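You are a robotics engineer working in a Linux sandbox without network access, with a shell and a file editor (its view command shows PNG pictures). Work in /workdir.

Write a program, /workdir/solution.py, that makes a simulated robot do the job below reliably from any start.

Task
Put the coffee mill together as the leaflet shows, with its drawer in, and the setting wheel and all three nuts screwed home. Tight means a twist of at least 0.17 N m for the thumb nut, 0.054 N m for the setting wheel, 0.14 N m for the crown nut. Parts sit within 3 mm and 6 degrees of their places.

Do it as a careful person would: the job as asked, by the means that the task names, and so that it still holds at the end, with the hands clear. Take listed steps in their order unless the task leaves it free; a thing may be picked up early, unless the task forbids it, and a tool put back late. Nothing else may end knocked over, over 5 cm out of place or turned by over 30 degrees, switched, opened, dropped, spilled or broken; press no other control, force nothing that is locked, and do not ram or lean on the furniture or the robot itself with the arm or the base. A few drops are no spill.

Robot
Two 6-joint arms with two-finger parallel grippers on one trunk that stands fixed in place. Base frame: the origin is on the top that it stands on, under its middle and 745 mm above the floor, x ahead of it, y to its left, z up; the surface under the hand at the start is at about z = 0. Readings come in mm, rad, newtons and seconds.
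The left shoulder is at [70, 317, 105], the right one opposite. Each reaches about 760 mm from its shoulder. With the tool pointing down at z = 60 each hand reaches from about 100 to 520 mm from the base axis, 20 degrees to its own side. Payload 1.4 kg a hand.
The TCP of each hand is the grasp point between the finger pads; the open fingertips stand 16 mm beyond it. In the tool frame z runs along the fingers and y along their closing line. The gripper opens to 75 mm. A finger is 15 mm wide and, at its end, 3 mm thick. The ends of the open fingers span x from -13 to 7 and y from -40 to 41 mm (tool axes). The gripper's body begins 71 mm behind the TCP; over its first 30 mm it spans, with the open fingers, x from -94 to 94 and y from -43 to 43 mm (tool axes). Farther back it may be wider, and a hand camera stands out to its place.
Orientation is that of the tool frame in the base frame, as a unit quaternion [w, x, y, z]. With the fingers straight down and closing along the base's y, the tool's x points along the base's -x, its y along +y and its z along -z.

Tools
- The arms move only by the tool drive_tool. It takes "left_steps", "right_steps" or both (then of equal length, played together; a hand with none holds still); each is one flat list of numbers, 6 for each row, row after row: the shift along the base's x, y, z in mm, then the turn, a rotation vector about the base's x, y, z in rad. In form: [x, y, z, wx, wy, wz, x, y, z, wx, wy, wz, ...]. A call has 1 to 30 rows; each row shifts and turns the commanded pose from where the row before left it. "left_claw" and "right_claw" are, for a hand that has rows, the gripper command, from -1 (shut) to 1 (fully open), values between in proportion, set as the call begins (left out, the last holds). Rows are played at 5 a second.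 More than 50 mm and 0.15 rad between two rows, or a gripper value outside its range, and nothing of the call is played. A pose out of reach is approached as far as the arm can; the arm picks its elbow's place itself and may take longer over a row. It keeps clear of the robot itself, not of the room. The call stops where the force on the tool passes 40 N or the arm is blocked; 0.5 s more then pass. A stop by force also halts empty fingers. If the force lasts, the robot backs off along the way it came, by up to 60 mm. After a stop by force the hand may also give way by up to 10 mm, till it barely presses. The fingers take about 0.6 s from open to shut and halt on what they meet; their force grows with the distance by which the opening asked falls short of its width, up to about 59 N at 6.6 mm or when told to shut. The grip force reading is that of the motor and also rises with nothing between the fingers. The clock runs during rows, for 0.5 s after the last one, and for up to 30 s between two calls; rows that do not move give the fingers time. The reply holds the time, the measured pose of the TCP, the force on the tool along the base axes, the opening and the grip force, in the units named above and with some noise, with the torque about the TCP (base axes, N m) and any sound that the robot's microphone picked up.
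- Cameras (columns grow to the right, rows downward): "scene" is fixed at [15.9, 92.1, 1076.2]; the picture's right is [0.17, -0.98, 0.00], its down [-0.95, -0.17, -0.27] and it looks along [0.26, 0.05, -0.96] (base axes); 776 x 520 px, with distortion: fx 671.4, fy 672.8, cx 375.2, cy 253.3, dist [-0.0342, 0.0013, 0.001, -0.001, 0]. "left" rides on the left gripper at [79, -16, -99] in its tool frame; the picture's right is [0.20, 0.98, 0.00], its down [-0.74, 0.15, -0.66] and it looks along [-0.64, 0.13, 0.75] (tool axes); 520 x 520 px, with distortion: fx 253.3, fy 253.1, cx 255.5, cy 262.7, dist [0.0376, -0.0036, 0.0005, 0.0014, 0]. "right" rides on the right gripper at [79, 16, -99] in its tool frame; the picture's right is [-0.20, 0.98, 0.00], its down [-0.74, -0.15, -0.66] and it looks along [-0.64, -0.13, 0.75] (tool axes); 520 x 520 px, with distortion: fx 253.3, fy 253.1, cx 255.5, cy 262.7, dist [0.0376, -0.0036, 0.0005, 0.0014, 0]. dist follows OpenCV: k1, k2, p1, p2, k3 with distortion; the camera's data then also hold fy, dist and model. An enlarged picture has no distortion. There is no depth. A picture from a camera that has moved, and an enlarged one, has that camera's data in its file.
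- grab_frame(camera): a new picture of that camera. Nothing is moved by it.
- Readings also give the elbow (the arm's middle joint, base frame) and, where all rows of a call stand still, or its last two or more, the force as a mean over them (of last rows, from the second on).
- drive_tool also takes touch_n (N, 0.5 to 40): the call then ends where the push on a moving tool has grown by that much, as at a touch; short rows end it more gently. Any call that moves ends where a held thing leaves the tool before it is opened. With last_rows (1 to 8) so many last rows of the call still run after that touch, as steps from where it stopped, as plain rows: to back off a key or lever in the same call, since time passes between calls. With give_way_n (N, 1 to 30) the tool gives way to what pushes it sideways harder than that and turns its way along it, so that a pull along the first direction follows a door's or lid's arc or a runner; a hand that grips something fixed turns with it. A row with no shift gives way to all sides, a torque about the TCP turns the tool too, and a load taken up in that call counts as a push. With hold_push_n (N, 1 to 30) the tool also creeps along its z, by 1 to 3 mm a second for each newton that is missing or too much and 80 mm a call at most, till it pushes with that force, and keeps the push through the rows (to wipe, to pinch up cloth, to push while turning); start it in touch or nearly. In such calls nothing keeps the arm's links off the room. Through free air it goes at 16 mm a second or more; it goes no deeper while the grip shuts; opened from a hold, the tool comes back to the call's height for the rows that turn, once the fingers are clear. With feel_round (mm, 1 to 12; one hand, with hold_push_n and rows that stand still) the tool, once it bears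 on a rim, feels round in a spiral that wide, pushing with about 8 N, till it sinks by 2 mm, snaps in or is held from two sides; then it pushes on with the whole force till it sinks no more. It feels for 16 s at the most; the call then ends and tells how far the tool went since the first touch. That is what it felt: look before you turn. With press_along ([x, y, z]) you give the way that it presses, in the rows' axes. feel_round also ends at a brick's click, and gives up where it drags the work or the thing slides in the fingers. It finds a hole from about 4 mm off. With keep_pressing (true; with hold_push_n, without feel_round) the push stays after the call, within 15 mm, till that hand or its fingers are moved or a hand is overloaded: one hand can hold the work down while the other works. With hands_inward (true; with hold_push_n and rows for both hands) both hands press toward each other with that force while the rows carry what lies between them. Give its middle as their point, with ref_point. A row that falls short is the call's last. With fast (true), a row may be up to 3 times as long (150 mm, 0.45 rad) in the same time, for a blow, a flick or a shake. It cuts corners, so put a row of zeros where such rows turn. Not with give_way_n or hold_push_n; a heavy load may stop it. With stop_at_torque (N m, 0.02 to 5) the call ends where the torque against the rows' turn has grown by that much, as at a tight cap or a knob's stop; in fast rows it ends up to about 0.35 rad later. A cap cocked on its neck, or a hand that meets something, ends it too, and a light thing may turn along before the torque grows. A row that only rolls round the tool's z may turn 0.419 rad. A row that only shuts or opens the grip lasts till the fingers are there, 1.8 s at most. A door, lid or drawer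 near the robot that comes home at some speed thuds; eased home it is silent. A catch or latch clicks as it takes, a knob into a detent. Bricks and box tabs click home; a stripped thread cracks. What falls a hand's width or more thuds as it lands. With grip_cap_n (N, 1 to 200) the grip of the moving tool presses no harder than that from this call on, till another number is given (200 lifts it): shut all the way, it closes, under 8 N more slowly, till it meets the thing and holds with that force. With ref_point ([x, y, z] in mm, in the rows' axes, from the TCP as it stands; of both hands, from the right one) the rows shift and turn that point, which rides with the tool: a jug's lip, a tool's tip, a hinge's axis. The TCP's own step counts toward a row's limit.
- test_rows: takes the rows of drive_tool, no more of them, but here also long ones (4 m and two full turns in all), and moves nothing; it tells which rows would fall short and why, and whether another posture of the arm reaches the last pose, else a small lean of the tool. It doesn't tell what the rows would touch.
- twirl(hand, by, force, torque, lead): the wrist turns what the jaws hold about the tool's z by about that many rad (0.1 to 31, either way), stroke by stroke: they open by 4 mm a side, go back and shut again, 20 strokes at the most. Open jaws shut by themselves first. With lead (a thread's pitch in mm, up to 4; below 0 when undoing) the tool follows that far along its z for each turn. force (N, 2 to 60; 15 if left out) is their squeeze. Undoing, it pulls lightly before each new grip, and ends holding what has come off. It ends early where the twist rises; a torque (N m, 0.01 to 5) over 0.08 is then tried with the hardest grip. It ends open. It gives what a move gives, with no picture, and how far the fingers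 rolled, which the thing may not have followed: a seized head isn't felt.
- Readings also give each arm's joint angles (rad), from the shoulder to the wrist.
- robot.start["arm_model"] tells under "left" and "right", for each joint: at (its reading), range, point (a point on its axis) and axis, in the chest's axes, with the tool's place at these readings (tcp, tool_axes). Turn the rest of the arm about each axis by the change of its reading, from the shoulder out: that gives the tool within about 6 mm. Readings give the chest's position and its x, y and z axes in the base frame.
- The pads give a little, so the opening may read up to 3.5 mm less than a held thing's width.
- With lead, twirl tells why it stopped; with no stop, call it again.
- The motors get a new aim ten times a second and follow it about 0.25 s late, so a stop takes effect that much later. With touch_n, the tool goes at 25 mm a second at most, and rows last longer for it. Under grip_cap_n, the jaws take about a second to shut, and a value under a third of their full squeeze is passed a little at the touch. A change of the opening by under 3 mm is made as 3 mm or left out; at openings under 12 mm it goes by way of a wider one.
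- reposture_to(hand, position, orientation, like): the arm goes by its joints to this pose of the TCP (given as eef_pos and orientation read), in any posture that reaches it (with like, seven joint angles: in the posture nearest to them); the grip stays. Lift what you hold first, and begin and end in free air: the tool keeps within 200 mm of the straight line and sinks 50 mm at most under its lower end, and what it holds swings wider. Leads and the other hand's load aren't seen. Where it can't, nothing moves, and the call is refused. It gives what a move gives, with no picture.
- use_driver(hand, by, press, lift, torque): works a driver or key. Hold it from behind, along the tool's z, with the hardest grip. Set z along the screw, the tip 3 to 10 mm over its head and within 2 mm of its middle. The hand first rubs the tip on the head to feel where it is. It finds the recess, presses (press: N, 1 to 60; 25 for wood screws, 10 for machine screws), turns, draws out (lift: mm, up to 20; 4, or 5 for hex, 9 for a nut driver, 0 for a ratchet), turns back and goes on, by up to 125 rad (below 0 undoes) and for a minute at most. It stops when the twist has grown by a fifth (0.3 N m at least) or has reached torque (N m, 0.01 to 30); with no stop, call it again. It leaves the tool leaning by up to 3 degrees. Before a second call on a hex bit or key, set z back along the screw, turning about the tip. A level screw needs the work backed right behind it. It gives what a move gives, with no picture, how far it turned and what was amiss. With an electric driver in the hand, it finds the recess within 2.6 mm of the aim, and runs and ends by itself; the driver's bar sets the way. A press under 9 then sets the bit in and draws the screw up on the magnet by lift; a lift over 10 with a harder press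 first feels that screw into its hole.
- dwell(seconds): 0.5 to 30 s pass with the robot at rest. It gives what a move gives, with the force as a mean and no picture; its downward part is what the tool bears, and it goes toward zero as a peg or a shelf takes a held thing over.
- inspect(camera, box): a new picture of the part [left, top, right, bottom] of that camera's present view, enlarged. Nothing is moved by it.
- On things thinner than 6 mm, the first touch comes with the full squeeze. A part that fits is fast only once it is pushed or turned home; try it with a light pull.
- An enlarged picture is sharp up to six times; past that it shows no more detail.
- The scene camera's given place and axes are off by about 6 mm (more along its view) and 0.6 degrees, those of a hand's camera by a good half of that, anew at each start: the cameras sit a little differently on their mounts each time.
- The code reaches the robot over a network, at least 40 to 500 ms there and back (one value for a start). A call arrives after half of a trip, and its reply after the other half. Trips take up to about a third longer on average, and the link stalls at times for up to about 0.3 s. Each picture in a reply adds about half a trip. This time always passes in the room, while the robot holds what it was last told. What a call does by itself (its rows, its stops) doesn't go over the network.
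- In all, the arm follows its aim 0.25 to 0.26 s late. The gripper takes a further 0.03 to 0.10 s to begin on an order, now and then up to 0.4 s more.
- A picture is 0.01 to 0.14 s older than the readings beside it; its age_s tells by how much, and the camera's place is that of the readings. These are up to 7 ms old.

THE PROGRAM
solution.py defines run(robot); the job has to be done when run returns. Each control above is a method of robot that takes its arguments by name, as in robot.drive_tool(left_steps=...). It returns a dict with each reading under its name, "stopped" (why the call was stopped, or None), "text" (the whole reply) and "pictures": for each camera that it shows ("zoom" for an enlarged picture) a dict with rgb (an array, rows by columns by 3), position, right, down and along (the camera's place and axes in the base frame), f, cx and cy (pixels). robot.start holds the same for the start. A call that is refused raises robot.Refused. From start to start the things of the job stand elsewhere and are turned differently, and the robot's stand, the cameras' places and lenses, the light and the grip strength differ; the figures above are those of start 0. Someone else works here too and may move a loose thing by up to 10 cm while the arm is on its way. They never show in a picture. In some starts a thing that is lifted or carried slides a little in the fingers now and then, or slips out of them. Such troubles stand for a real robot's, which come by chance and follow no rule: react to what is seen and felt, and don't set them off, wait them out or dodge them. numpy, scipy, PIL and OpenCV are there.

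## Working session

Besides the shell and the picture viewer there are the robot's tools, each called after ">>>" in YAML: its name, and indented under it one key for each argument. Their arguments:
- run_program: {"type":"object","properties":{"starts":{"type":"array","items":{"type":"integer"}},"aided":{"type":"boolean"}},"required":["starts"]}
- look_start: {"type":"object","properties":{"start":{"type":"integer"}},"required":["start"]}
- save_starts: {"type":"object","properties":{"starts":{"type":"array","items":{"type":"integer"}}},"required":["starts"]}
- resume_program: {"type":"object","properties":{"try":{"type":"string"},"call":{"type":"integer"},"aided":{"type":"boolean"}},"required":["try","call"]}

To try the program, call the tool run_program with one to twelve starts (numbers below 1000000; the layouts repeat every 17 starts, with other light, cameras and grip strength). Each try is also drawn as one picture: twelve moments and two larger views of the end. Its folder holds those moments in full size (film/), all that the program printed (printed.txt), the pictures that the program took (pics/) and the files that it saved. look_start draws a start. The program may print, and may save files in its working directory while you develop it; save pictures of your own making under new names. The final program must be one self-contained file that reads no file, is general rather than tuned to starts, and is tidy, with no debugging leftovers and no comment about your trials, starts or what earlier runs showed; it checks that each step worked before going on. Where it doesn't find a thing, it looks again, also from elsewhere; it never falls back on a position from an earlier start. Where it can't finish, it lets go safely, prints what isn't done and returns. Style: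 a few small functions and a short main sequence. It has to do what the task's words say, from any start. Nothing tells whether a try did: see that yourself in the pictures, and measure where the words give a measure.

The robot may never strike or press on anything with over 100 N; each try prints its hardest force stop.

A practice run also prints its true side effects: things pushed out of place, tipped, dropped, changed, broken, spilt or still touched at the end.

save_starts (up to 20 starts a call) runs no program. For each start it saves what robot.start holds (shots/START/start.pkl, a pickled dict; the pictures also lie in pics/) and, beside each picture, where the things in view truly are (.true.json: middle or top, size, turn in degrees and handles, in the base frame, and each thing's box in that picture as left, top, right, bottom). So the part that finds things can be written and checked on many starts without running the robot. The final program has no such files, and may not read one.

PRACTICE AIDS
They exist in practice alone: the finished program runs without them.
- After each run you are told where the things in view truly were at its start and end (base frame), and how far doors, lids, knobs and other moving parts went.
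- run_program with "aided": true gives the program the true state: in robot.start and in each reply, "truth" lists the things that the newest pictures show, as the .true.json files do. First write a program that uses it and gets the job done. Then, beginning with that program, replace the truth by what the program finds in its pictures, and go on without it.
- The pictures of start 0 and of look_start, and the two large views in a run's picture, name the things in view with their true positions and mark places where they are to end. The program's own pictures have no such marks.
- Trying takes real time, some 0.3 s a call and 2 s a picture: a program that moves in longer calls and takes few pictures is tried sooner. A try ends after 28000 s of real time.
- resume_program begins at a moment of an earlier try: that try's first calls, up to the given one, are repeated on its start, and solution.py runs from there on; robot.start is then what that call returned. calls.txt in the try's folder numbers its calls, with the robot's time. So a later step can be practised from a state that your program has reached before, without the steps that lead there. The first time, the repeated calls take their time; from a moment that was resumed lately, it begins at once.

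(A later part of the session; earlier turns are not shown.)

```bash
cd /workdir && wc -l src/*.py && cat src/j_fitting.py
```

```text
   174 src/a_geometry.py
    95 src/b_models.py
   254 src/c_vision.py
   274 src/d_arm.py
    59 src/e_calibration.py
   132 src/f_parts.py
    93 src/g_bench.py
   180 src/h_lookout.py
   157 src/i_handling.py
   273 src/j_fitting.py
   148 src/k_screwing.py
   174 src/l_workshop.py
    16 src/m_main.py
  2029 total


# ---------------------------------------------------------------- putting parts on the mill, while the other hand watches

class Fitting(Handling):
    def watch(self, arm, target):
        """Takes a hand to where its camera sees a point of the mill from another side than the working hand's."""
        camera, worker = self.cameras[arm], self.other(arm)
        target, wide, low = apply(self.box.pose, target), self.relief(40), self.relief(21)
        across, outline, now = unit(target - self.cameras[worker].pose()[:3, 3]), hand_points(FULL_OPENING), arm.pose()
        stands = [now] + [at(*arm.foot, 0, bearing) @ pointing(reach, 0, 190, spin, lean) for bearing in range(-70, 71, 10)
                          for reach in range(220, 421, 50) for spin in range(-90, 91, 15) for lean in (30, 45)]
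        around = target + np.vstack([np.eye(3), -np.eye(3), np.zeros(3)]) * 18
        hidden = View(camera.picture, camera.given @ camera.mount).hidden(
            np.vstack([apply(inv(stand), around) for stand in stands]), [fingers(FULL_OPENING)]).reshape(len(stands), -1)

        def cost(stand):
            eye = stand @ camera.given
            ray = target - eye[:3, 3]
            heading, aside = np.degrees(np.arctan2(ray[1], ray[0])), np.degrees(np.arccos(unit(ray) @ eye[:3, 2]))
            return (80 * abs(unit(ray) @ across) + 0.1 * norm(ray) + 5 * max(aside - 28, 0)
                    + 3 * max(28 - abs(wrap(heading - yaw_of(self.box.pose), 180)), 0)
                    + 0.1 * arm.spin(stand) + min(0.3 * norm((stand - now)[:3, 3]), 12))

        def is_free(stand):
            points = apply(stand, outline)
            return (wide.depth(points) < -15 and norm(points[:, :2] - target[:2]).min() > 130
                    and arm.solve(stand) is not None and self.is_clear(arm, arm.route(stand, low)))

        order = np.argsort([cost(stand) for stand in stands] + 10 * hidden.sum(1))
        stand = next((stands[k] for k in order if is_free(stands[k])), now)
        if stand is not now:
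            self.move(arm, stand, opening=FULL_OPENING)
        self.sight(arm, self.box)
        self.skew = np.eye(4)

    def both_look(self, arm, points, load, reach):
        """Takes a picture of some points with either hand, and lines both up on the mill, the working hand and its load."""
        watcher = self.other(arm)
        own = self.cameras[arm].look(points, least=100)
        side = self.cameras[watcher].look(apply(inv(self.skew), points), least=110)
        side.pose = self.skew @ side.pose
        hand, mill = sum(load, arm.meshes()[0]), self.mill()
        self.box.pose = slide(side, mill, self.box.pose, reach, [hand, *self.hands()])
        stand, shifts = mill.moved(self.box.pose), np.mgrid[-6:7, -6:7, -5:6].reshape(3, -1).T * reach / 6
        score = (own.match(*own.contour(stand, [hand, *self.hands()], 9), shifts, 3)
                 + side.match(*side.contour(hand, [stand, *watcher.meshes()], 9), -shifts, 3))
        shift = at(*shifts[score.argmax()])
        self.box.pose, side.pose = shift @ self.box.pose, shift @ side.pose
        return own, side

    def fit_mill(self, arm, views, part, guess, *loose):
        """Fits a part, the mill and some loose parts of it to both hands' views. Returns the part's pose on the mill."""
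        box = Guess(self.mill(part, *loose), self.box.pose, [1.5, 1.5, 1, 0.3, 0.3, 1.5])
        box.first = upright(box.pose)
        mates = [Guess(mate.mesh, self.box.pose @ mate.place, [0.5, 0.5, 0.5, 0.3, 0.3, 3]) for mate in loose]
        fit(views, [guess, box, *mates], self.others(part, self.box), (12, 6, 4, 3))
        if box.support < 0.48:
            raise Trouble("the mill isn't where it was")
        self.skew, self.box.pose = views[1].pose @ inv(self.cameras[self.other(arm)].pose()), box.pose
        for mate, found in zip(loose, mates):
            if found.support > 0.5 and mate.is_home(inv(box.pose) @ found.pose):
                mate.settle(inv(box.pose) @ found.pose)
        return inv(box.pose) @ guess.pose

    def compare(self, around=None):
        """Looks at the held part and the mill with both hands, closely where points of the mill are given.

        Returns the part's pose in the box's frame.
        """
        arm, part = self.holder, self.load
        for again in (False, True):
            held = self.held()
            load = part.mesh.moved(held.pose)
            points = np.vstack([load.points, apply(self.box.pose, self.mill().points if around is None else around)])
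            views = self.both_look(arm, points, [load], 9 if around is None or again else 4)
            seen = self.fit_mill(arm, views, part, held, *([part.mate] if part.mate and around is not None else []))
            if held.support > 0.58 or again:
                break
            self.check_hold()
        self.hold, part.pose = inv(held.pose) @ arm.pose(), held.pose
        return seen

    def centred(self, place, height):
        """A place of the held part, moved to a height and onto the axis of its mate."""
        part, place = self.load, at(z=height - place[2, 3]) @ place
        if part.mate and (part.kind != "bridge" or height > 141):
            place[:2, 3] = part.mate.place[:2, 3]
        return place

    def steer(self, place, around, way=DOWN, tolerance=0.8):
        """Brings the held part to a place in the box's frame; it is to go on a way from there."""
        for attempt in range(4):
            seen = self.compare(around if attempt else None)
            place = self.centred(place, place[2, 3])
            if self.load.symmetry == ROUND:
                place = at(*place[:3, 3], yaw_of(seen))
            miss = gap(place, seen)
            if attempt and norm(np.cross(miss[:3], way)) < tolerance and abs(miss[:3] @ way) < 3.5 and norm(miss[3:]) < 0.02:
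                return seen
            self.holder.aim(self.box.pose @ place @ self.hold, self.box.pose[:3, :3] @ way, tolerance - 0.1, inv(self.hold))
        return self.compare(around)

    def present(self, place):
        """Brings the held part over its place, in line with it. Returns where it is, and the points to look at."""
        arm, part, over = self.holder, self.load, self.load.over(place)
        goal = self.box.pose @ over @ self.hold
        outline = np.vstack([apply(goal, hand_points(arm.opening())), apply(self.box.pose @ over, [*part.mesh.points, (0, 0, 0)])])
        above = max(self.relief(10, part).depth(outline) + 12, 8)
        self.move(arm, arm.over(goal, above))
        self.watch(self.other(arm), over[:3, 3])
        self.check_hold()
        if above > 20:
            self.compare()
            arm.glide(self.box.pose @ at(z=above - 8) @ over @ self.hold)
            arm.glide(self.box.pose @ at(z=6) @ over @ self.hold)
        around = apply(over, part.mesh.points * [1, 1, 0] - [0, 0, 20])
        return self.steer(over, around), around

    def peck(self, spot):
        """Lifts the held part off what it has caught on and sets it down on a spot, a few times or till it sinks in."""
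        arm = self.holder
        for _ in range(3):
            held = arm.pose() @ inv(self.hold)
            if held[2, 3] < spot[2, 3] - 1.2:
                break
            tool = nudge(held, 0.6 * gap(held, spot) * [1, 1, 0, 1, 1, 1]) @ self.hold
            lifted, down = arm.path(at(z=13) @ tool, tool)
            arm.follow([lifted, *arm.backed_off(lifted), down], stride=7)

    def rub(self, round_):
        """Moves the held part to and fro over the ledge that it rests on; the shaft in its hole keeps it from straying."""
        arm, held = self.holder, self.holder.pose() @ inv(self.hold)
        twist = np.radians(3 * round_ if self.load is self.crank else 1)
        for heading in 55 * round_ + np.array([0, 90]):
            step = np.r_[(8 + round_) * at(yaw=heading)[:3, 0], 0, 0, twist]
            start = arm.pose() @ inv(self.hold)
            if start[2, 3] > held[2, 3] - 1.2:
                arm.follow(arm.path(*[nudge(start, way * step) @ self.hold for way in (1, -1, 0)]), stride=5)

    def lower(self, place, seen, around):
        """Lowers the held part to its place, and seeks the way where it catches."""
        part = self.load
        end, aimed, stalls = place[2, 3] + part.grip.drop, seen[2, 3], 0
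        while (height := seen[2, 3]) > max(end + 1.5, place[2, 3] + 3.5 * (stalls > 3)):
            if stalls > 9:
                raise Trouble(f"the {part.name} doesn't go down")
            ledge = max((entry for entry in part.entries if entry < height + 1.2), default=-99)
            miss = gap(seen, self.centred(place, height)) * [1, 1, 0, 1, 1, part.symmetry > ROUND]
            if height - aimed < 3 + (stalls > 2) * 4 or not stalls and height > ledge + 1.2:
                bottom = max(end - 2, height - 20, ledge - 5 if height < ledge + 7 else ledge + 3) - stalls
                self.holder.glide(self.box.pose @ at(z=bottom - aimed) @ nudge(seen, 0.5 * miss) @ self.hold, stride=10)
                aimed = bottom
            elif height < part.entries[0] - 3 and stalls > 1 and stalls != 6:
                self.rub(stalls - 1)
            else:
                aside = 0.12 * max(stalls - 2, 0) * at(yaw=137 * stalls)[:3, 0]
                wiggle = wrap(yaw_of(place) - yaw_of(seen) + (0, 0, 11, -11)[stalls % 4]) * (part.kind in ("ring", "hopper"))
                self.peck(self.box.pose @ at(*aside) @ nudge(seen, miss) @ at(yaw=wiggle))
            seen = self.compare(around)
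            stalls = stalls + 1 if seen[2, 3] > height - 1 else 0
        return seen

    def put_down(self, place, seen, around):
        """Lowers the held part to its place and lets go; a threaded one stays in the fingers."""
        arm, part = self.holder, self.load
        seen = self.lower(place, seen, around)
        part.pose = self.holder = None
        if part.thread:
            return part.settle(seen)
        self.release(arm, part.grip)
        part.place = at(*place[:3, 3], yaw_of(seen))
        arm.rise(45)

    def examine(self, arm, part):
        """Looks where a part sits on the mill, or has stuck on its way there. Returns whether it is seen."""
        way = [nudge(part.place, gap(part.place, part.over(part.place)) * share) for share in np.linspace(0, 1, 40)]
        for places in (way[:1], way):
            points = [apply(self.box.pose @ place, part.mesh.points) for place in (at(z=-20) @ places[0], places[-1])]
            views, others = self.both_look(arm, np.vstack(points), [], 6), self.others(part)
            start = max((self.box.pose @ place for place in places),
                        key=lambda pose: sum(view.score(part.mesh.moved(pose), others) for view in views))
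            guess = Guess(part.mesh, start, [1.5, 1.5, 2, 3, 3, 3])
            seen = self.fit_mill(arm, views, part, guess)
            if guess.support > 0.5:
                part.settle(seen)
                return True
        return False

    def push_in(self, depths):
        """Slides the held drawer on till it is home, and lets go."""
        arm, drawer = self.holder, self.drawer
        inward, start, stand = self.box.pose[:3, :3] @ [0, 1, 0], arm.pose(), self.box.pose
        for depth in depths:
            arm.glide(at(*inward * depth) @ at(z=-min(depth / 50, 2)) @ start, stride=12)
            seen = self.compare(self.box.mesh.points)
            if seen[1, 3] > drawer.home[1, 3] - 0.2:
                break
            if seen[1, 3] < drawer.home[1, 3] - 5 and gap(stand, self.box.pose)[:3] @ inward > 7:
                raise Trouble("the drawer pushes the box away")
        self.release(arm, drawer.grip)
        drawer.place, drawer.pose = seen, None
        arm.shift(*inward * -15 + [0, 0, 40])

    def slide_in(self):
        """Takes the drawer by its knob and puts it into the box. Returns the arm."""
        drawer = self.drawer
        arm, over = self.holder or self.nearest(drawer.pose), drawer.over(drawer.home)
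        before = at(0, -18, 8) @ over
        if not self.holder:
            def hold_at(pose):
                return next(self.holds(arm, drawer.grip, pose, relief), None)

            relief = self.relief(6, drawer)
            if hold_at(drawer.pose) is None:
                self.put_aside(arm, drawer, DRAWER_WALL, at(), lambda spot: arm.spin(spot @ drawer.grip.hold(90, 25))
                               + abs(arm.distance(spot) - 260) + 2 * max(330 - norm(gap(spot, self.box.pose)[:2]), 0),
                               lambda spot: hold_at(spot) is not None)
            self.make_way(arm, before)
            if hold_at(drawer.pose) is None:
                raise Trouble("the drawer's knob is out of reach")
            self.take(arm, drawer, hold_at(drawer.pose), drawer.grip)
        self.move(arm, self.box.pose @ before @ self.hold, self.box.pose[:3, :3] @ [0, 1, 0])
        self.watch(self.other(arm), [0, -90, 40])
        self.check_hold()
        self.steer(over, block(-66, 66, -85, 0, 0, 62).points, (0, 1, 0))
        self.push_in((16, 24, 60, 100, 116, 121, 127))
        return arm

    def make_way(self, arm, before):
        """Stands the box where an arm can slide the drawer in, from a place before it."""
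        hold, relief = self.drawer.grip.hold(90, 25), self.relief(12, self.box, self.drawer)
        ends = [at(z=-8) @ before @ hold, self.drawer.home @ hold]
        outline = np.vstack([apply(ends[0], hand_points(35)), apply(at(z=-8) @ before, self.drawer.mesh.points)])

        def cost(stand):
            return sum(3 * max(arm.spin(stand @ end) - 55, 0) + 2 * max(abs(arm.distance(stand @ end) - 310) - 90, 0)
                       for end in ends)

        self.move_box(cost, lambda stand: relief.depth(apply(stand, outline)) < -2
                      and arm.reaches(*[stand @ end for end in ends]))

    def drawer_gap(self, arm):
        """Looks how far the drawer stands out of the box."""
        self.sight(arm, self.box)
        drawer, others = self.drawer, self.others(self.drawer, self.box)
        view = self.cameras[arm].look(apply(self.box.pose, block(-66, 66, -110, -20, 0, 62).points))
        mill = Guess(self.mill(drawer), slide(view, self.mill(drawer), self.box.pose, 4, others), [2, 2, 1, 0.2, 0.2, 1])
        start = max((mill.pose @ at(0, -out) @ drawer.home for out in range(40)),
                    key=lambda pose: view.score(drawer.mesh.moved(pose), [mill.mesh.moved(mill.pose), *others]))
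        guess = fit([view], [Guess(drawer.mesh, start, [1, 2, 0.5, 0.3, 0.3, 1], start[:3, :3]), mill], others, (8, 4, 3))
        return drawer.home[1, 3] - (inv(mill.pose) @ guess.pose)[1, 3]

    def close_drawer(self):
        """Pushes the drawer home with the shut fingertips, if it has crept out."""
        facing = max(self.arms, key=lambda arm: unit(self.box.pose[:2, 3] - arm.foot) @ self.box.pose[:2, 1])
        for allowed in (1.8, 2.2, 2.6, 3):
            spin = np.clip(wrap(yaw_of(self.box.pose) + 90 - facing.bearing(self.box.pose)), -75, 75)
            self.overlook(facing, self.box.pose @ self.drawer.home, spin, height=170)
            if (out := self.drawer_gap(facing)) < allowed:
                self.drawer.place = at(0, -max(out, 0)) @ self.drawer.home
                return
            relief, pose = self.relief(3, self.drawer), self.box.pose @ self.drawer.home
            arm, hold = next(((arm, hold) for arm in (facing, self.other(facing))
                              for hold in self.holds(arm, DRAWER_PUSH, pose, relief)
                              if arm.reaches(pose @ at(0, -out - 10) @ hold)), (None, None))
            if not arm:
                raise Trouble("the drawer's knob is out of reach")
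            self.approach(arm, self.box, self.drawer.home @ at(0, -out - 10) @ hold, 0, 70)
            start = arm.pose()
            arm.glide(self.box.pose @ self.drawer.home @ at(0, 11) @ hold, stride=4)
            arm.follow(arm.path(start, arm.over(start, 60)), onward=True)
        raise Trouble("the drawer doesn't stay shut")
```

```bash
cd /workdir && cat src/i_handling.py
```

```text
# ---------------------------------------------------------------- taking things up and putting them down

class Handling(Lookout):
    def holds(self, arm, grip, pose, relief):
        """The ways in which an arm can take a part that lies at a pose, the best first."""
        outline = hand_points(max(grip.open, grip.shut))
        for lean in grip.leans:
            holds = [grip.hold(heading, lean) for heading in grip.headings]
            for hold in sorted(holds, key=lambda hold: arm.spin(pose @ hold)):
                if relief.depth(apply(pose @ hold, outline)) < 6 and arm.reaches(pose @ hold, at(z=45) @ pose @ hold):
                    yield hold

    def approach(self, arm, thing, hold, opening, above=45):
        """Brings a hand down to a pose in the frame of a thing, looking at the thing on the way."""
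        self.move(arm, arm.over(thing.pose @ hold, above), opening=opening)
        self.sight(arm, thing)
        arm.aim(arm.over(thing.pose @ hold, above - 10), tolerance=2)
        self.sight(arm, thing, 5)
        waypoints = arm.path(*[arm.over(thing.pose @ hold, z) for z in np.linspace(above - 12, 0, 4)])
        arm.follow(arm.backed_off(waypoints[0]) + waypoints[1:], stride=25)
        arm.land(thing.pose @ hold)

    def grasp(self, arm, part, hold, grip, above=45):
        """Grips a part; hold is the tool's pose in the part's frame. Fingers that miss it try deeper, or less deep
        where they have met something wider."""
        self.approach(arm, part, hold, grip.open, above)
        if not grip.fits(opening := arm.grip(grip.shut)):
            arm.grip(grip.open)
            arm.glide(at(z=3 if opening > abs(grip.width) else -3) @ arm.pose())
            if not grip.fits(arm.grip(grip.shut)):
                arm.grip(grip.open)
                raise Trouble(f"the fingers missed the {part.name}")
        carried = inv(arm.pose()) @ part.pose
        self.holder, self.load, self.grip = arm, part, grip
        self.hold = inv(at(0, -(carried @ hold @ FINGERTIPS)[1, 3]) @ carried)

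    def take(self, arm, part, hold, grip):
        self.grasp(arm, part, hold, grip)
        part.origin = part.pose
        arm.shift(z=30)
        self.check_hold()

    def release(self, arm, grip):
        arm.grip(grip.loose)
        self.holder = None

    def set_down(self, spot):
        """Sets the held part down on a spot."""
        arm = self.holder
        self.move(arm, at(z=22) @ spot @ self.hold)
        self.check_hold()
        arm.aim(at(z=15) @ spot @ self.hold)
        arm.glide(spot @ self.hold, stride=6)
        arm.land(at(z=1) @ spot @ self.hold)
        self.load.pose = spot
        self.release(arm, self.grip)
        arm.rise(50)

    def held(self, pose=None):
        """A guess of where the held part is."""
        if not self.grip.fits(self.holder.opening()):
            raise Trouble(f"the {self.load.name} has slipped")
        tool = self.holder.pose()
        return Guess(self.load.mesh, tool @ inv(self.hold) if pose is None else pose, [1.5, 0.7, 1.5, 1, 3, 2], tool[:3, :3])

    def check_hold(self):
        """Looks how the held part lies between the fingers, where it may have slid or swung."""
        part, tool, others = self.load, self.holder.pose(), self.others(self.load)
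        pose = self.held().pose
        view = self.cameras[self.holder].look(apply(pose, part.mesh.points), 12)
        pivot = tool @ at(z=10)
        for swings in ([0], range(-30, 31, 5)):
            swung = [pivot @ pitch(swing) @ inv(pivot) @ pose for swing in swings]
            starts = [pose] + [slide(view, part.mesh, start, 10, others, tool @ roll(90)) for start in swung]
            guess = best_of(fit([view], [self.held(start)], others, (14, 7, 4, 3)) for start in starts)
            if guess.support > 0.65:
                break
        if guess.support < 0.45:
            raise Trouble(f"the {part.name} isn't seen between the fingers")
        self.hold, part.pose = inv(guess.pose) @ tool, guess.pose

    def free_spots(self, part, rest, cost):
        """The stands on the bare table, beside and between the boards, where a part can lie in a way; the cheapest first."""
        x, y = np.mean([board.pose[:2, 3] for board in self.boards], 0)
        wide, outline = self.relief(24, part), apply(rest, part.mesh.points)

        def is_free(points):
            return points[:, 0].max() < x + 150 and abs(points[:, 1] - y).max() < 550 and not wide.under(points).any()

        spots = starmap(at, product(range(120, 400, 15), range(-600, 720, 15), [0], range(0, 360, 30)))
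        return sorted((spot for spot in spots if is_free(apply(spot, outline))), key=cost)[:3000]

    def put_aside(self, arm, part, grip, rest, cost, suits):
        """Lays a part in a way on a cheap, free spot that suits. Returns whether there is one for this arm."""
        relief, outline, spots = self.relief(6, part), hand_points(grip.open), None
        for hold in self.holds(arm, grip, part.pose, relief):
            way = min(part.turned(rest), key=lambda way: round((way @ hold)[2, 2], 3))
            lift = max(-apply(way @ hold, outline)[:, 2].min(), 0)
            if lift > 9 or not LEANS[0] < lean_of(way @ hold) < LEANS[1]:
                continue
            spots = spots or self.free_spots(part, rest, cost)
            for spot in spots:
                tool = at(z=lift) @ spot @ way @ hold
                if (arm.spin(tool) < 85 and relief.depth(apply(tool, outline)) < 1 and arm.reaches(tool, at(z=30) @ tool)
                        and suits(spot @ way)):
                    self.take(arm, part, hold, grip)
                    self.set_down(at(z=lift) @ spot @ way)
                    part.pose = spot @ way
                    return True
        return False

    def box_holds(self, stand, relief):
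        """The arms and holds with which the box can be slid to a stand."""
        poses = [nudge(self.box.pose, gap(self.box.pose, stand) * share) for share in np.linspace(1, 0, 7)]
        foot = np.mgrid[-72:73:12, -87:70:12, 0:1].reshape(3, -1).T
        if any(relief.under(apply(pose, foot)).any() for pose in poses[:-2]):
            return
        for lean in self.box.grip.leans:
            for arm in sorted(self.arms, key=lambda arm: arm.distance(stand)):
                for heading in self.box.grip.headings:
                    hold = self.box.grip.hold(heading, lean)
                    if arm.reaches(*[pose @ hold for pose in poses[::2]]):
                        yield arm, hold

    def move_box(self, cost, suits):
        """Brings the box to a cheap stand that suits, in up to three slides."""
        stands = [at(x, y, 0, yaw) for x in range(170, 340, 15) for y in range(-180, 181, 15) for yaw in range(0, 360, 10)]
        costs, relief = np.array([cost(stand) for stand in stands]), self.relief(12, self.box)
        for _ in range(3):
            now = cost(self.box.pose) if suits(self.box.pose) else np.inf
            ways = np.array([norm(stand[:2, 3] - self.box.pose[:2, 3]) + abs(wrap(yaw_of(stand) - yaw_of(self.box.pose)))
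                             for stand in stands])
            better = (stands[k] for k in np.argsort(costs + 0.15 * ways) if costs[k] < now - 40)
            way = next(((stand, *way) for stand in better if suits(stand) for way in self.box_holds(stand, relief)), None)
            if way is None:
                break
            self.slide_box(*way)

    def slide_box(self, stand, arm, hold):
        """Slides the box with the fingers spread in its hole."""
        self.withdraw(self.other(arm))
        self.grasp(arm, self.box, hold, self.box.grip, 95)
        self.holder = None
        step, hold = gap(self.box.pose, stand) * [1, 1, 0, 0, 0, 1], inv(self.box.pose) @ at(z=-6) @ arm.pose()
        arm.follow(arm.path(*[nudge(self.box.pose, step * k / 8) @ hold for k in range(1, 9)]), stride=15)
        goal = arm.forward(arm.aimed)[0]
        for _ in range(3):
            miss = gap(arm.pose(), goal) * [1, 1, 0, 1, 1, 1]
            arm.follow(arm.path(nudge(arm.forward(arm.aimed)[0], 0.7 * miss)), stride=15, onward=True)
        arm.follow([arm.joints()], onward=True)
        moved = arm.pose() @ inv(hold)
        self.box.pose = at(*moved[:2, 3], 0, yaw_of(moved))
        arm.grip(10)
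        arm.rise(100)
        self.sight(arm, self.box)
```

```bash
cd /workdir && cat src/d_arm.py src/f_parts.py
```

```text
# ---------------------------------------------------------------- the robot

JOINTS = [0, 1, 3, 4, 5, 6]
DOWN = (0, 0, -1)
FULL_OPENING = 75
# How far back and out a hand can lean near the table (degrees).
LEANS = -46, 51
# A joint rests short of its aim by its friction. Backing each joint off by this much and coming back always leaves
# it short on the same side, so that small corrections are followed.
BACK_OFF = np.radians([1.0, 1.5, 1.5, 1.6, 1.5, 1.5])


class Trouble(Exception):
    """A step didn't work."""


class Lost(Trouble):
    """A thing wasn't seen anywhere on the table."""


class Link:
    """The robot with its latest readings."""

    def __init__(self, robot):
        self.robot, self.readings = robot, robot.start

    def drive(self, **arguments):
        try:
            self.readings = self.robot.drive_tool(**arguments)
        except self.robot.Refused as refusal:
            raise Trouble(f"a move was refused ({refusal})") from None
        return self.readings["stopped"]


class Arm:
    """An arm's kinematics and moves. Poses and joints are the true ones, as far as `offsets` and `base` tell."""

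    def __init__(self, link, side):
        self.link, self.side = link, side
        model, chest = link.readings["arm_model"][side], np.array(link.readings["chest position"])
        self.rest, self.limits, points, axes = (np.array(model[key])[JOINTS] for key in ("at", "range", "point", "axis"))
        self.foot = points[0, :2] + chest[:2]
        lift = chest - [*self.foot, 0]
        self.points, self.axes = points + lift, axes / norm(axes)[:, None]
        self.tool = frame(model["tool_axes"], model["tcp"] + lift)
        self.offsets, self.base = np.zeros(6), at(*self.foot)
        self.aimed = self.joints()

    def reading(self, name):
        return np.array(self.link.readings[f"{self.side}_{name}"])

    def chain(self, joints, base=None):
        """The tool's pose, the joints' axes and a point on each."""
        pose, axes, points = self.base if base is None else base, [], []
        for axis, point, angle in zip(self.axes, self.points, joints - self.rest):
            axes.append(pose[:3, :3] @ axis)
            points.append(apply(pose, point))
            step = turn(axis * angle)
            step[:3, 3] = point - step[:3, :3] @ point
            pose = pose @ step
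        return pose @ self.tool, np.array(axes), np.array(points)

    def forward(self, joints, base=None):
        """The tool's pose and how it moves with each joint."""
        pose, axes, points = self.chain(joints, base)
        return pose, np.vstack([np.cross(axes, pose[:3, 3] - points).T, axes.T])

    def skeleton(self, joints):
        """The centres of balls, about 55 mm in radius, that hold the arm and its hand."""
        pose, _, points = self.chain(joints)
        hand = [(-5, 0, -20), (-44, 0, -80), (-44, 0, -150), (20, 0, -90), (75, 0, -105)]
        return np.vstack([*np.linspace(points[1:3], points[2:4], 5), points[4], apply(pose, hand)])

    def solve(self, pose, joints=None, margin=0.03):
        """The joints that give a pose and keep a margin from their limits, or None."""
        if joints is None:
            bearing = self.bearing(pose)
            swing, spin = self.axes[0, 2] * np.radians([bearing, wrap(bearing - heading_of(pose))])
            joints = np.array([swing, 0.3, 1.5, 1.2, 1.57, spin])
        weights = np.array([1, 1, 1, 200, 200, 200])
        for _ in range(30):
            reached, slopes = self.forward(joints)
            miss, slopes = gap(reached, pose) * weights, slopes * weights[:, None]
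            if abs(miss).max() < 0.02:
                room = np.minimum(joints - self.offsets - self.limits[:, 0], self.limits[:, 1] - joints + self.offsets)
                return joints if room.min() > margin and joints[2] > 0.25 else None
            step = np.linalg.solve(slopes.T @ slopes + 20 * np.eye(6), slopes.T @ miss)
            joints = joints + step * min(1, 0.5 / abs(step).max())
        return None

    def bearing(self, pose):
        return np.degrees(np.arctan2(*(pose[:2, 3] - self.foot)[::-1]))

    def distance(self, pose):
        return norm(pose[:2, 3] - self.foot)

    def spin(self, pose):
        return abs(wrap(heading_of(pose) - self.bearing(pose)))

    def reaches(self, *poses):
        """Whether the arm can take the poses with its camera clear of its foot."""
        cameras = [pose @ at(100, 0, -95) for pose in poses]
        return (all(self.distance(camera) > 85 or camera[2, 3] > 190 for camera in cameras)
                and all(self.spin(pose) < 95 and 140 < self.distance(pose) < 620 for pose in poses)
                and all(self.solve(pose, margin=0.06) is not None for pose in poses))

    def joints(self):
        pose = at(*self.reading("eef_pos"))
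        pose[:3, :3] = Rotation.from_quat(np.roll(self.reading("orientation"), -1)).as_matrix()
        rough = self.reading("joint angles")[JOINTS]
        reached, slopes = self.forward(rough, at(*self.foot))
        slopes, miss = np.vstack([slopes[:3] / 0.1, np.eye(6) / 0.001]), np.r_[gap(reached, pose)[:3] / 0.1, np.zeros(6)]
        return rough + np.linalg.lstsq(slopes, miss, rcond=None)[0] + self.offsets

    def pose(self):
        return self.forward(self.joints())[0]

    def as_read(self, joints):
        return self.forward(joints - self.offsets, at(*self.foot))[0]

    def opening(self):
        return float(self.reading("grip_width"))

    def follow(self, waypoints, stride=45, fast=False, opening=None, onward=False, **options):
        """Goes through joint waypoints, from where it is or onward from its last aim. Returns why it was stopped, or None."""
        joints = self.aimed if onward else self.joints()
        poses, most = [self.as_read(joints)], 0.42 if fast else 0.14
        for waypoint in waypoints:
            for count in range(1, 200):
                leg = [self.as_read(between) for between in np.linspace(joints, waypoint, count + 1)]
                rows = np.array([gap(*pair) for pair in zip(leg, leg[1:])])
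                if norm(rows[:, :3]).max() <= stride and norm(rows[:, 3:]).max() <= most:
                    break
            poses, joints = poses + leg[1:], waypoint
        rows = np.array([gap(*pair) for pair in zip(poses, poses[1:])])
        if opening is not None:
            options[f"{self.side}_claw"] = float(np.clip(2 * opening / FULL_OPENING - 1, -1, 1))
        if fast:
            options["fast"] = True
        for first in range(0, len(rows), 30):
            if stopped := self.link.drive(**{f"{self.side}_steps": rows[first:first + 30].ravel().tolist()}, **options):
                self.aimed = self.joints()
                return stopped
        self.aimed = joints
        return None

    def path(self, *poses):
        """The joint waypoints of poses that follow on one another."""
        waypoints = [self.joints()]
        for pose in poses:
            waypoints.append(self.solve(pose, waypoints[-1], margin=-0.02))
            if waypoints[-1] is None:
                raise Trouble(f"the {self.side} hand doesn't reach")
        return waypoints[1:]

    def backed_off(self, joints, way=DOWN):
        """Waypoints that come onto the joints as they would when the tool goes a way."""
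        rates = np.linalg.solve(self.forward(joints)[1], np.r_[way, 0, 0, 0])
        back = np.clip(joints + np.where(rates > 3e-4, -1, 1) * BACK_OFF, *(self.limits.T + self.offsets))
        return [back, back, joints]

    def aim(self, pose, way=DOWN, tolerance=1.0, tip=np.eye(4)):
        """Comes onto a pose, again and again, till a tip in the tool's frame is right to a tolerance across a way."""
        for gain in (1, 0.7, 0.5, 0.4, 0.4, 0.4, 0.4, 0.4):
            start = self.pose()
            self.follow(self.backed_off(self.path(nudge(start, gain * gap(start, pose)))[0], way))
            miss = gap(pose @ tip, self.pose() @ tip)[:3]
            if norm(np.cross(miss, way)) < tolerance and abs(miss @ way) < 3:
                break

    def glide(self, pose, **options):
        """Goes straight to a pose."""
        start = self.pose()
        step = gap(start, pose)
        count = int(max(norm(step[:3]) / 20, norm(step[3:]) / 0.14)) + 1
        return self.follow(self.path(*[nudge(start, step * (k + 1) / count) for k in range(count)]), **options)

    def land(self, pose):
        """Comes down onto a pose, with more pushes where the joints stick short of it."""
        for _ in range(4):
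            miss = gap(pose, self.pose())
            if miss[2] > 0.7 or norm(miss[:2]) > 2:
                self.glide(pose)

    def shift(self, x=0, y=0, z=0, **options):
        return self.glide(at(x, y, z) @ self.pose(), **options)

    def raised(self, joints, lift):
        """The joints for the tool lifted by so much; it leans and draws in where it has to."""
        pose = self.forward(joints)[0]
        outward = at(yaw=self.bearing(pose))[:3, :3]
        for lean in range(0, 45, 3):
            inward = min(lean / 30, 1) * (np.clip(self.distance(pose), 150, 440) - self.distance(pose))
            lifted = nudge(pose, np.r_[outward @ [inward, 0, lift], outward @ [0, np.radians(-lean), 0]])
            if (found := self.solve(lifted, joints, margin=0.05)) is not None:
                return found
        return joints

    def over(self, pose, lift):
        """A pose lifted by so much, as the arm can."""
        joints = self.solve(pose, margin=-0.2)
        if joints is None:
            raise Trouble(f"the {self.side} hand doesn't reach")
        return self.forward(self.raised(joints, lift))[0]

    def rise(self, lift):
        self.follow([self.raised(self.joints(), height) for height in np.linspace(0, lift, int(lift / 25) + 2)[1:]])

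    def route(self, pose, relief, load=np.zeros((0, 3)), way=DOWN):
        """The waypoints to a pose, as low as the things in the way allow; load holds the points of a held part."""
        start, end = self.joints(), self.solve(pose, margin=0.0)
        if end is None:
            raise Trouble(f"the {self.side} hand doesn't reach")
        steps = np.linspace(start, end, int(abs((end - start) * [14, 10, 10, 6, 6, 5]).max()) + 2)
        outline, poses = np.vstack([hand_points(self.opening()), load]), [self.forward(joints)[0] for joints in steps]
        heights = np.array([pose[2, 3] + max(relief.depth(apply(pose, outline)) + 25, 0) for pose in poses])
        for order in (heights, heights[::-1]):
            order[1:] = np.maximum(order[1:], order[:-1])
        waypoints = [self.raised(joints, height - pose[2, 3]) for joints, pose, height in zip(steps, poses, heights)]
        return waypoints + self.backed_off(end, way)

    def travel(self, waypoints, **options):
        stopped = self.follow(waypoints, **options)
        if stopped or norm(gap(self.pose(), self.forward(self.aimed)[0])[:3]) > 35:
            raise Trouble(f"the {self.side} hand was stopped: {stopped or 'it fell short'}")

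    def grip(self, opening, **options):
        self.follow([self.joints()], opening=opening, **options)
        return self.opening()

    def meshes(self):
        pose = self.pose()
        return [fingers(self.opening()).moved(pose), PALM.moved(pose)]


class Camera:
    """A camera on an arm, or a fixed one. `mount` corrects its given pose."""

    def __init__(self, link, name, arm=None):
        self.link, self.name, self.arm = link, name, arm
        self.picture = link.readings["pictures"][name]
        self.given = inv(self.carrier()) @ self.pose_of(self.picture)
        self.mount = np.eye(4)

    @staticmethod
    def pose_of(picture):
        return frame([picture[axis] for axis in ("right", "down", "along")], picture["position"])

    def carrier(self):
        return self.arm.pose() if self.arm else np.eye(4)

    def pose(self):
        return self.carrier() @ self.given @ self.mount

    def look(self, points=None, margin=10, least=0):
        """An enlarged picture of the points and so many mm round them, or of the whole view."""
        size = np.array(self.picture["rgb"].shape[1::-1])
        middle, half = size / 2, size / 2
        if points is not None:
            local = apply(inv(self.pose()), points)
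            local[:, 2] = np.maximum(local[:, 2], 20)
            pixels = self.picture["f"] * local[:, :2] / local[:, 2:] + [self.picture["cx"], self.picture["cy"]]
            low, high = np.clip([pixels.min(0), pixels.max(0)], 0, size)
            scale = self.picture["f"] / local[:, 2].mean()
            needed = np.maximum((high - low) / 2 + margin * scale, least / 2 * scale)
            half = half * np.clip((needed / half).max(), 1 / 6, 1)
            middle = np.clip((low + high) / 2, half, size - half)
        return self.enlarge(middle, half)

    def enlarge(self, middle, half):
        picture = self.link.robot.inspect(camera=self.name, box=[*map(float, middle - half), *map(float, middle + half)])
        return View(picture["pictures"]["zoom"], self.pose())


# ---------------------------------------------------------------- the job

class Grip:
    """How a kind of part is taken.

    point: where the fingertips take it; width: their opening there, below 0 where they are spread inside it;
    headings: those the tool may have in the part's frame; leans: those of the tool, the best first;
    drop: how far over its place it is let go; lane: the heading in the box's frame that keeps the fingers off the
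    studs, and its leeway; wall: the radius and the slant of a round wall that is pinched.
    """

    def __init__(self, point, width, headings=range(0, 360, ROUND), leans=(15, 20, 25), drop=1.0, lane=(0, 90), wall=(0, 0)):
        self.point, self.width, self.headings, self.leans = point, width, headings, leans
        self.drop, self.lane, self.wall = drop, lane, wall
        loose = max(width + 10, wall[1])
        self.open, self.loose, self.shut = (min(loose + 6, FULL_OPENING), loose, 0) if width > 0 else (12, 20, 8 - width)

    def fits(self, opening):
        """Whether the fingers' opening tells that they hold the part."""
        return abs(opening - abs(self.width) + 1.5) < min(abs(self.width) / 2, 3.5)

    def hold(self, heading, lean):
        """The tool's pose in the frame of the part."""
        spot = at(*self.point, heading) @ at(0, self.wall[0], 0.06 * min(abs(lean), 25)) @ roll(-self.wall[1])
        return spot @ pointing(0, 0, 0, 0, lean) @ inv(FINGERTIPS)

    def keeps_lane(self, tool):
        return abs(wrap(heading_of(tool) - self.lane[0], 180)) <= self.lane[1]


FINGERTIPS = at(1.5, 0, 10.7)
GRIPS = {"box": Grip((0, 0, 57), -30, (90, 270), (0, 10, 20)),
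         "drawer": Grip((0, -22, 19), 18, (90,), (25, 15)),
         "seat": Grip((0, 0, 4.5), 62, (0, 180), (10, 20), 6),
         "ring": Grip((0, 0, 14), 52, leans=(12, 18), drop=-0.3, lane=(0, 16)),
         "spindle": Grip((0, 0, 46), 10, lane=(90, 45)),
         "hopper": Grip((0, 0, 23), 5, drop=0.3, lane=(0, 20), wall=(35.4, 26.5)),
         "pillar": Grip((0, 0, 40), 14, drop=12),
         "bridge": Grip((0, 0, 3), 20, (0, 180)),
         "nut": Grip((0, 0, 8), 25, leans=(20, 25), drop=5.5),
         "washer": Grip((0, 0, 2.5), 22, (75, 90, 105, 255, 270, 285), drop=6),
         "wheel": Grip((0, 0, 6.5), 34, leans=(20, 25), drop=5),
         "crank": Grip((0, 0, 5), 20, (0, 180), (20, 25, 30)),
         "crown": Grip((0, 0, 8.5), 21, leans=(20, 25), drop=6)}
SQUARE = Grip((0, 0, 149.5), 7, (0, 90, 180, 270))
KNOB = Grip((76.2, 0, 27), 24)
DRAWER_WALL = Grip((37.9, 50, 20), 4, (90, 270), (10, 20))
DRAWER_PUSH = Grip((0, -31, 19), 0, leans=(15, 25, 5))

# lead: mm a turn. push: how far (mm) the hand leans on the part as it runs down, which keeps the spindle from turning
# along; press: the same in newtons for tightening. It is tight when it resists with a twist (N m) over some steps
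# (degrees).
Thread = namedtuple("Thread", "lead push press twist steps step")


class Part:
    """A thing on the table, at `pose`, or on the mill, at `place` in the box's frame.

    home: where it belongs there; entries: the heights at which it may catch on its way; mate: what it is centred on;
    origin: where it was taken from; rests: the ways in which it can lie on the table, upright first.
    """

    def __init__(self, name, kind, home=None, entries=(), mate=None, thread=None):
        self.name, self.kind, self.mesh, self.grip = name, kind, MESHES[kind], GRIPS.get(kind)
        self.symmetry = SYMMETRY.get(kind, ROUND)
        self.home, self.entries, self.mate, self.thread = home, entries, mate, thread
        self.pose = self.place = self.origin = None
        self.rests = [at(z=-apply(tumble, self.mesh.points)[:, 2].min()) @ tumble for tumble in [at(), *TUMBLES.get(kind, [])]]

    def turned(self, pose):
        """The poses in which the part looks the same as in a pose."""
        return [pose @ at(yaw=yaw) for yaw in range(0, 360, self.symmetry)]

    def rest_at(self, pose):
        """The way of lying that is nearest to a pose."""
        if tilt_of(pose) < 45:
            return self.rests[0]
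        return max((way for rest in self.rests for way in self.turned(rest)), key=lambda way: way[2, :3] @ pose[2, :3])

    def symmetry_at(self, rest):
        return 360 if 45 < tilt_of(rest) < 175 else self.symmetry

    def grip_at(self, pose):
        """How the part is taken where it lies. A fallen one is gripped across, at any lean, the steepest first."""
        if tilt_of(pose) < 45:
            return self.grip
        grip = KNOB if self.kind == "crank" else self.grip
        slopes = {heading: abs((pose @ at(yaw=heading))[2, 1]) for heading in range(0, 360, ROUND)}
        return Grip(np.subtract(grip.point, (0, 0, 1.5)), grip.width,
                    [heading for heading in slopes if slopes[heading] < min(slopes.values()) + 0.05],
                    sorted(range(-175, 181, 5), key=lambda lean: abs(abs(lean) - tilt_of(pose))))

    def levels(self):
        """The heights at which it can rest: on the table, on a board or on its props."""
        return [0] if self.home is None else [0, 8, 22 if self.kind == "spindle" else 16]

    def is_home(self, place):
        return norm(gap(self.home, place)[:3]) < 2.5 and tilt_of(place) < 5

    def settle(self, seen):
        """Takes note of where the part sits on the mill; what its seat fixes is known better than it is seen."""
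        if not self.thread and not self.is_home(seen):
            self.place = seen
            return
        off = gap(self.home, seen @ at(z=70 * (self.kind == "spindle")))[:2]
        play = 1.5 if self.mate or self.kind == "drawer" else 0.7 if self.kind == "seat" else 0.3
        x, y = self.home[:2, 3] + off * min(1, play / (norm(off) + 1e-9))
        self.place = at(x, y, (seen if self.thread else self.home)[2, 3], yaw_of(seen))

    def over(self, place):
        """Where the part is lined up before it goes to a place."""
        return at(0, -112, 3) @ place if self.kind == "drawer" else at(z=self.entries[0] + 5 - place[2, 3]) @ place


def parts_in_order():
    seat = Part("burr seat", "seat", at(z=62), [137.5, 122, 70])
    ring = Part("burr ring", "ring", at(z=67), [71, 69], seat)
    spindle = Part("spindle", "spindle", at(z=69), [77], seat)
    wheel = Part("setting wheel", "wheel", at(z=127.7), [162, 151.5, 142.4], spindle, Thread(1.5, 10, 24, 0.11, 3, 12))
    crank = Part("crank", "crank", at(z=142.4), [162, 151.5], wheel)
    return [Part("drawer", "drawer", at(0, -60, 10)), seat, ring, spindle,
            Part("hopper", "hopper", at(z=81), [87], ring),
            Part("first pillar", "pillar", at(-50, 0, 67), [137.5, 122]),
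            Part("second pillar", "pillar", at(50, 0, 67), [137.5, 122]),
            Part("bridge", "bridge", at(z=117.7), [162, 151.5, 142.4, 137.5, 122], spindle),
            Part("first thumb nut", "nut", at(-50, 0, 123.7), [137.5], thread=Thread(1, 0, 0, 0.3, 2, 3)),
            Part("second thumb nut", "nut", at(50, 0, 123.7), [137.5], thread=Thread(1, 0, 0, 0.3, 2, 3)),
            Part("thrust washer", "washer", at(z=123.7), [162, 151.5, 142.4], spindle),
            wheel, crank,
            Part("crown nut", "crown", at(z=151.4), [162], crank, Thread(1, 10, 0, 0.36, 2, 4))]
```

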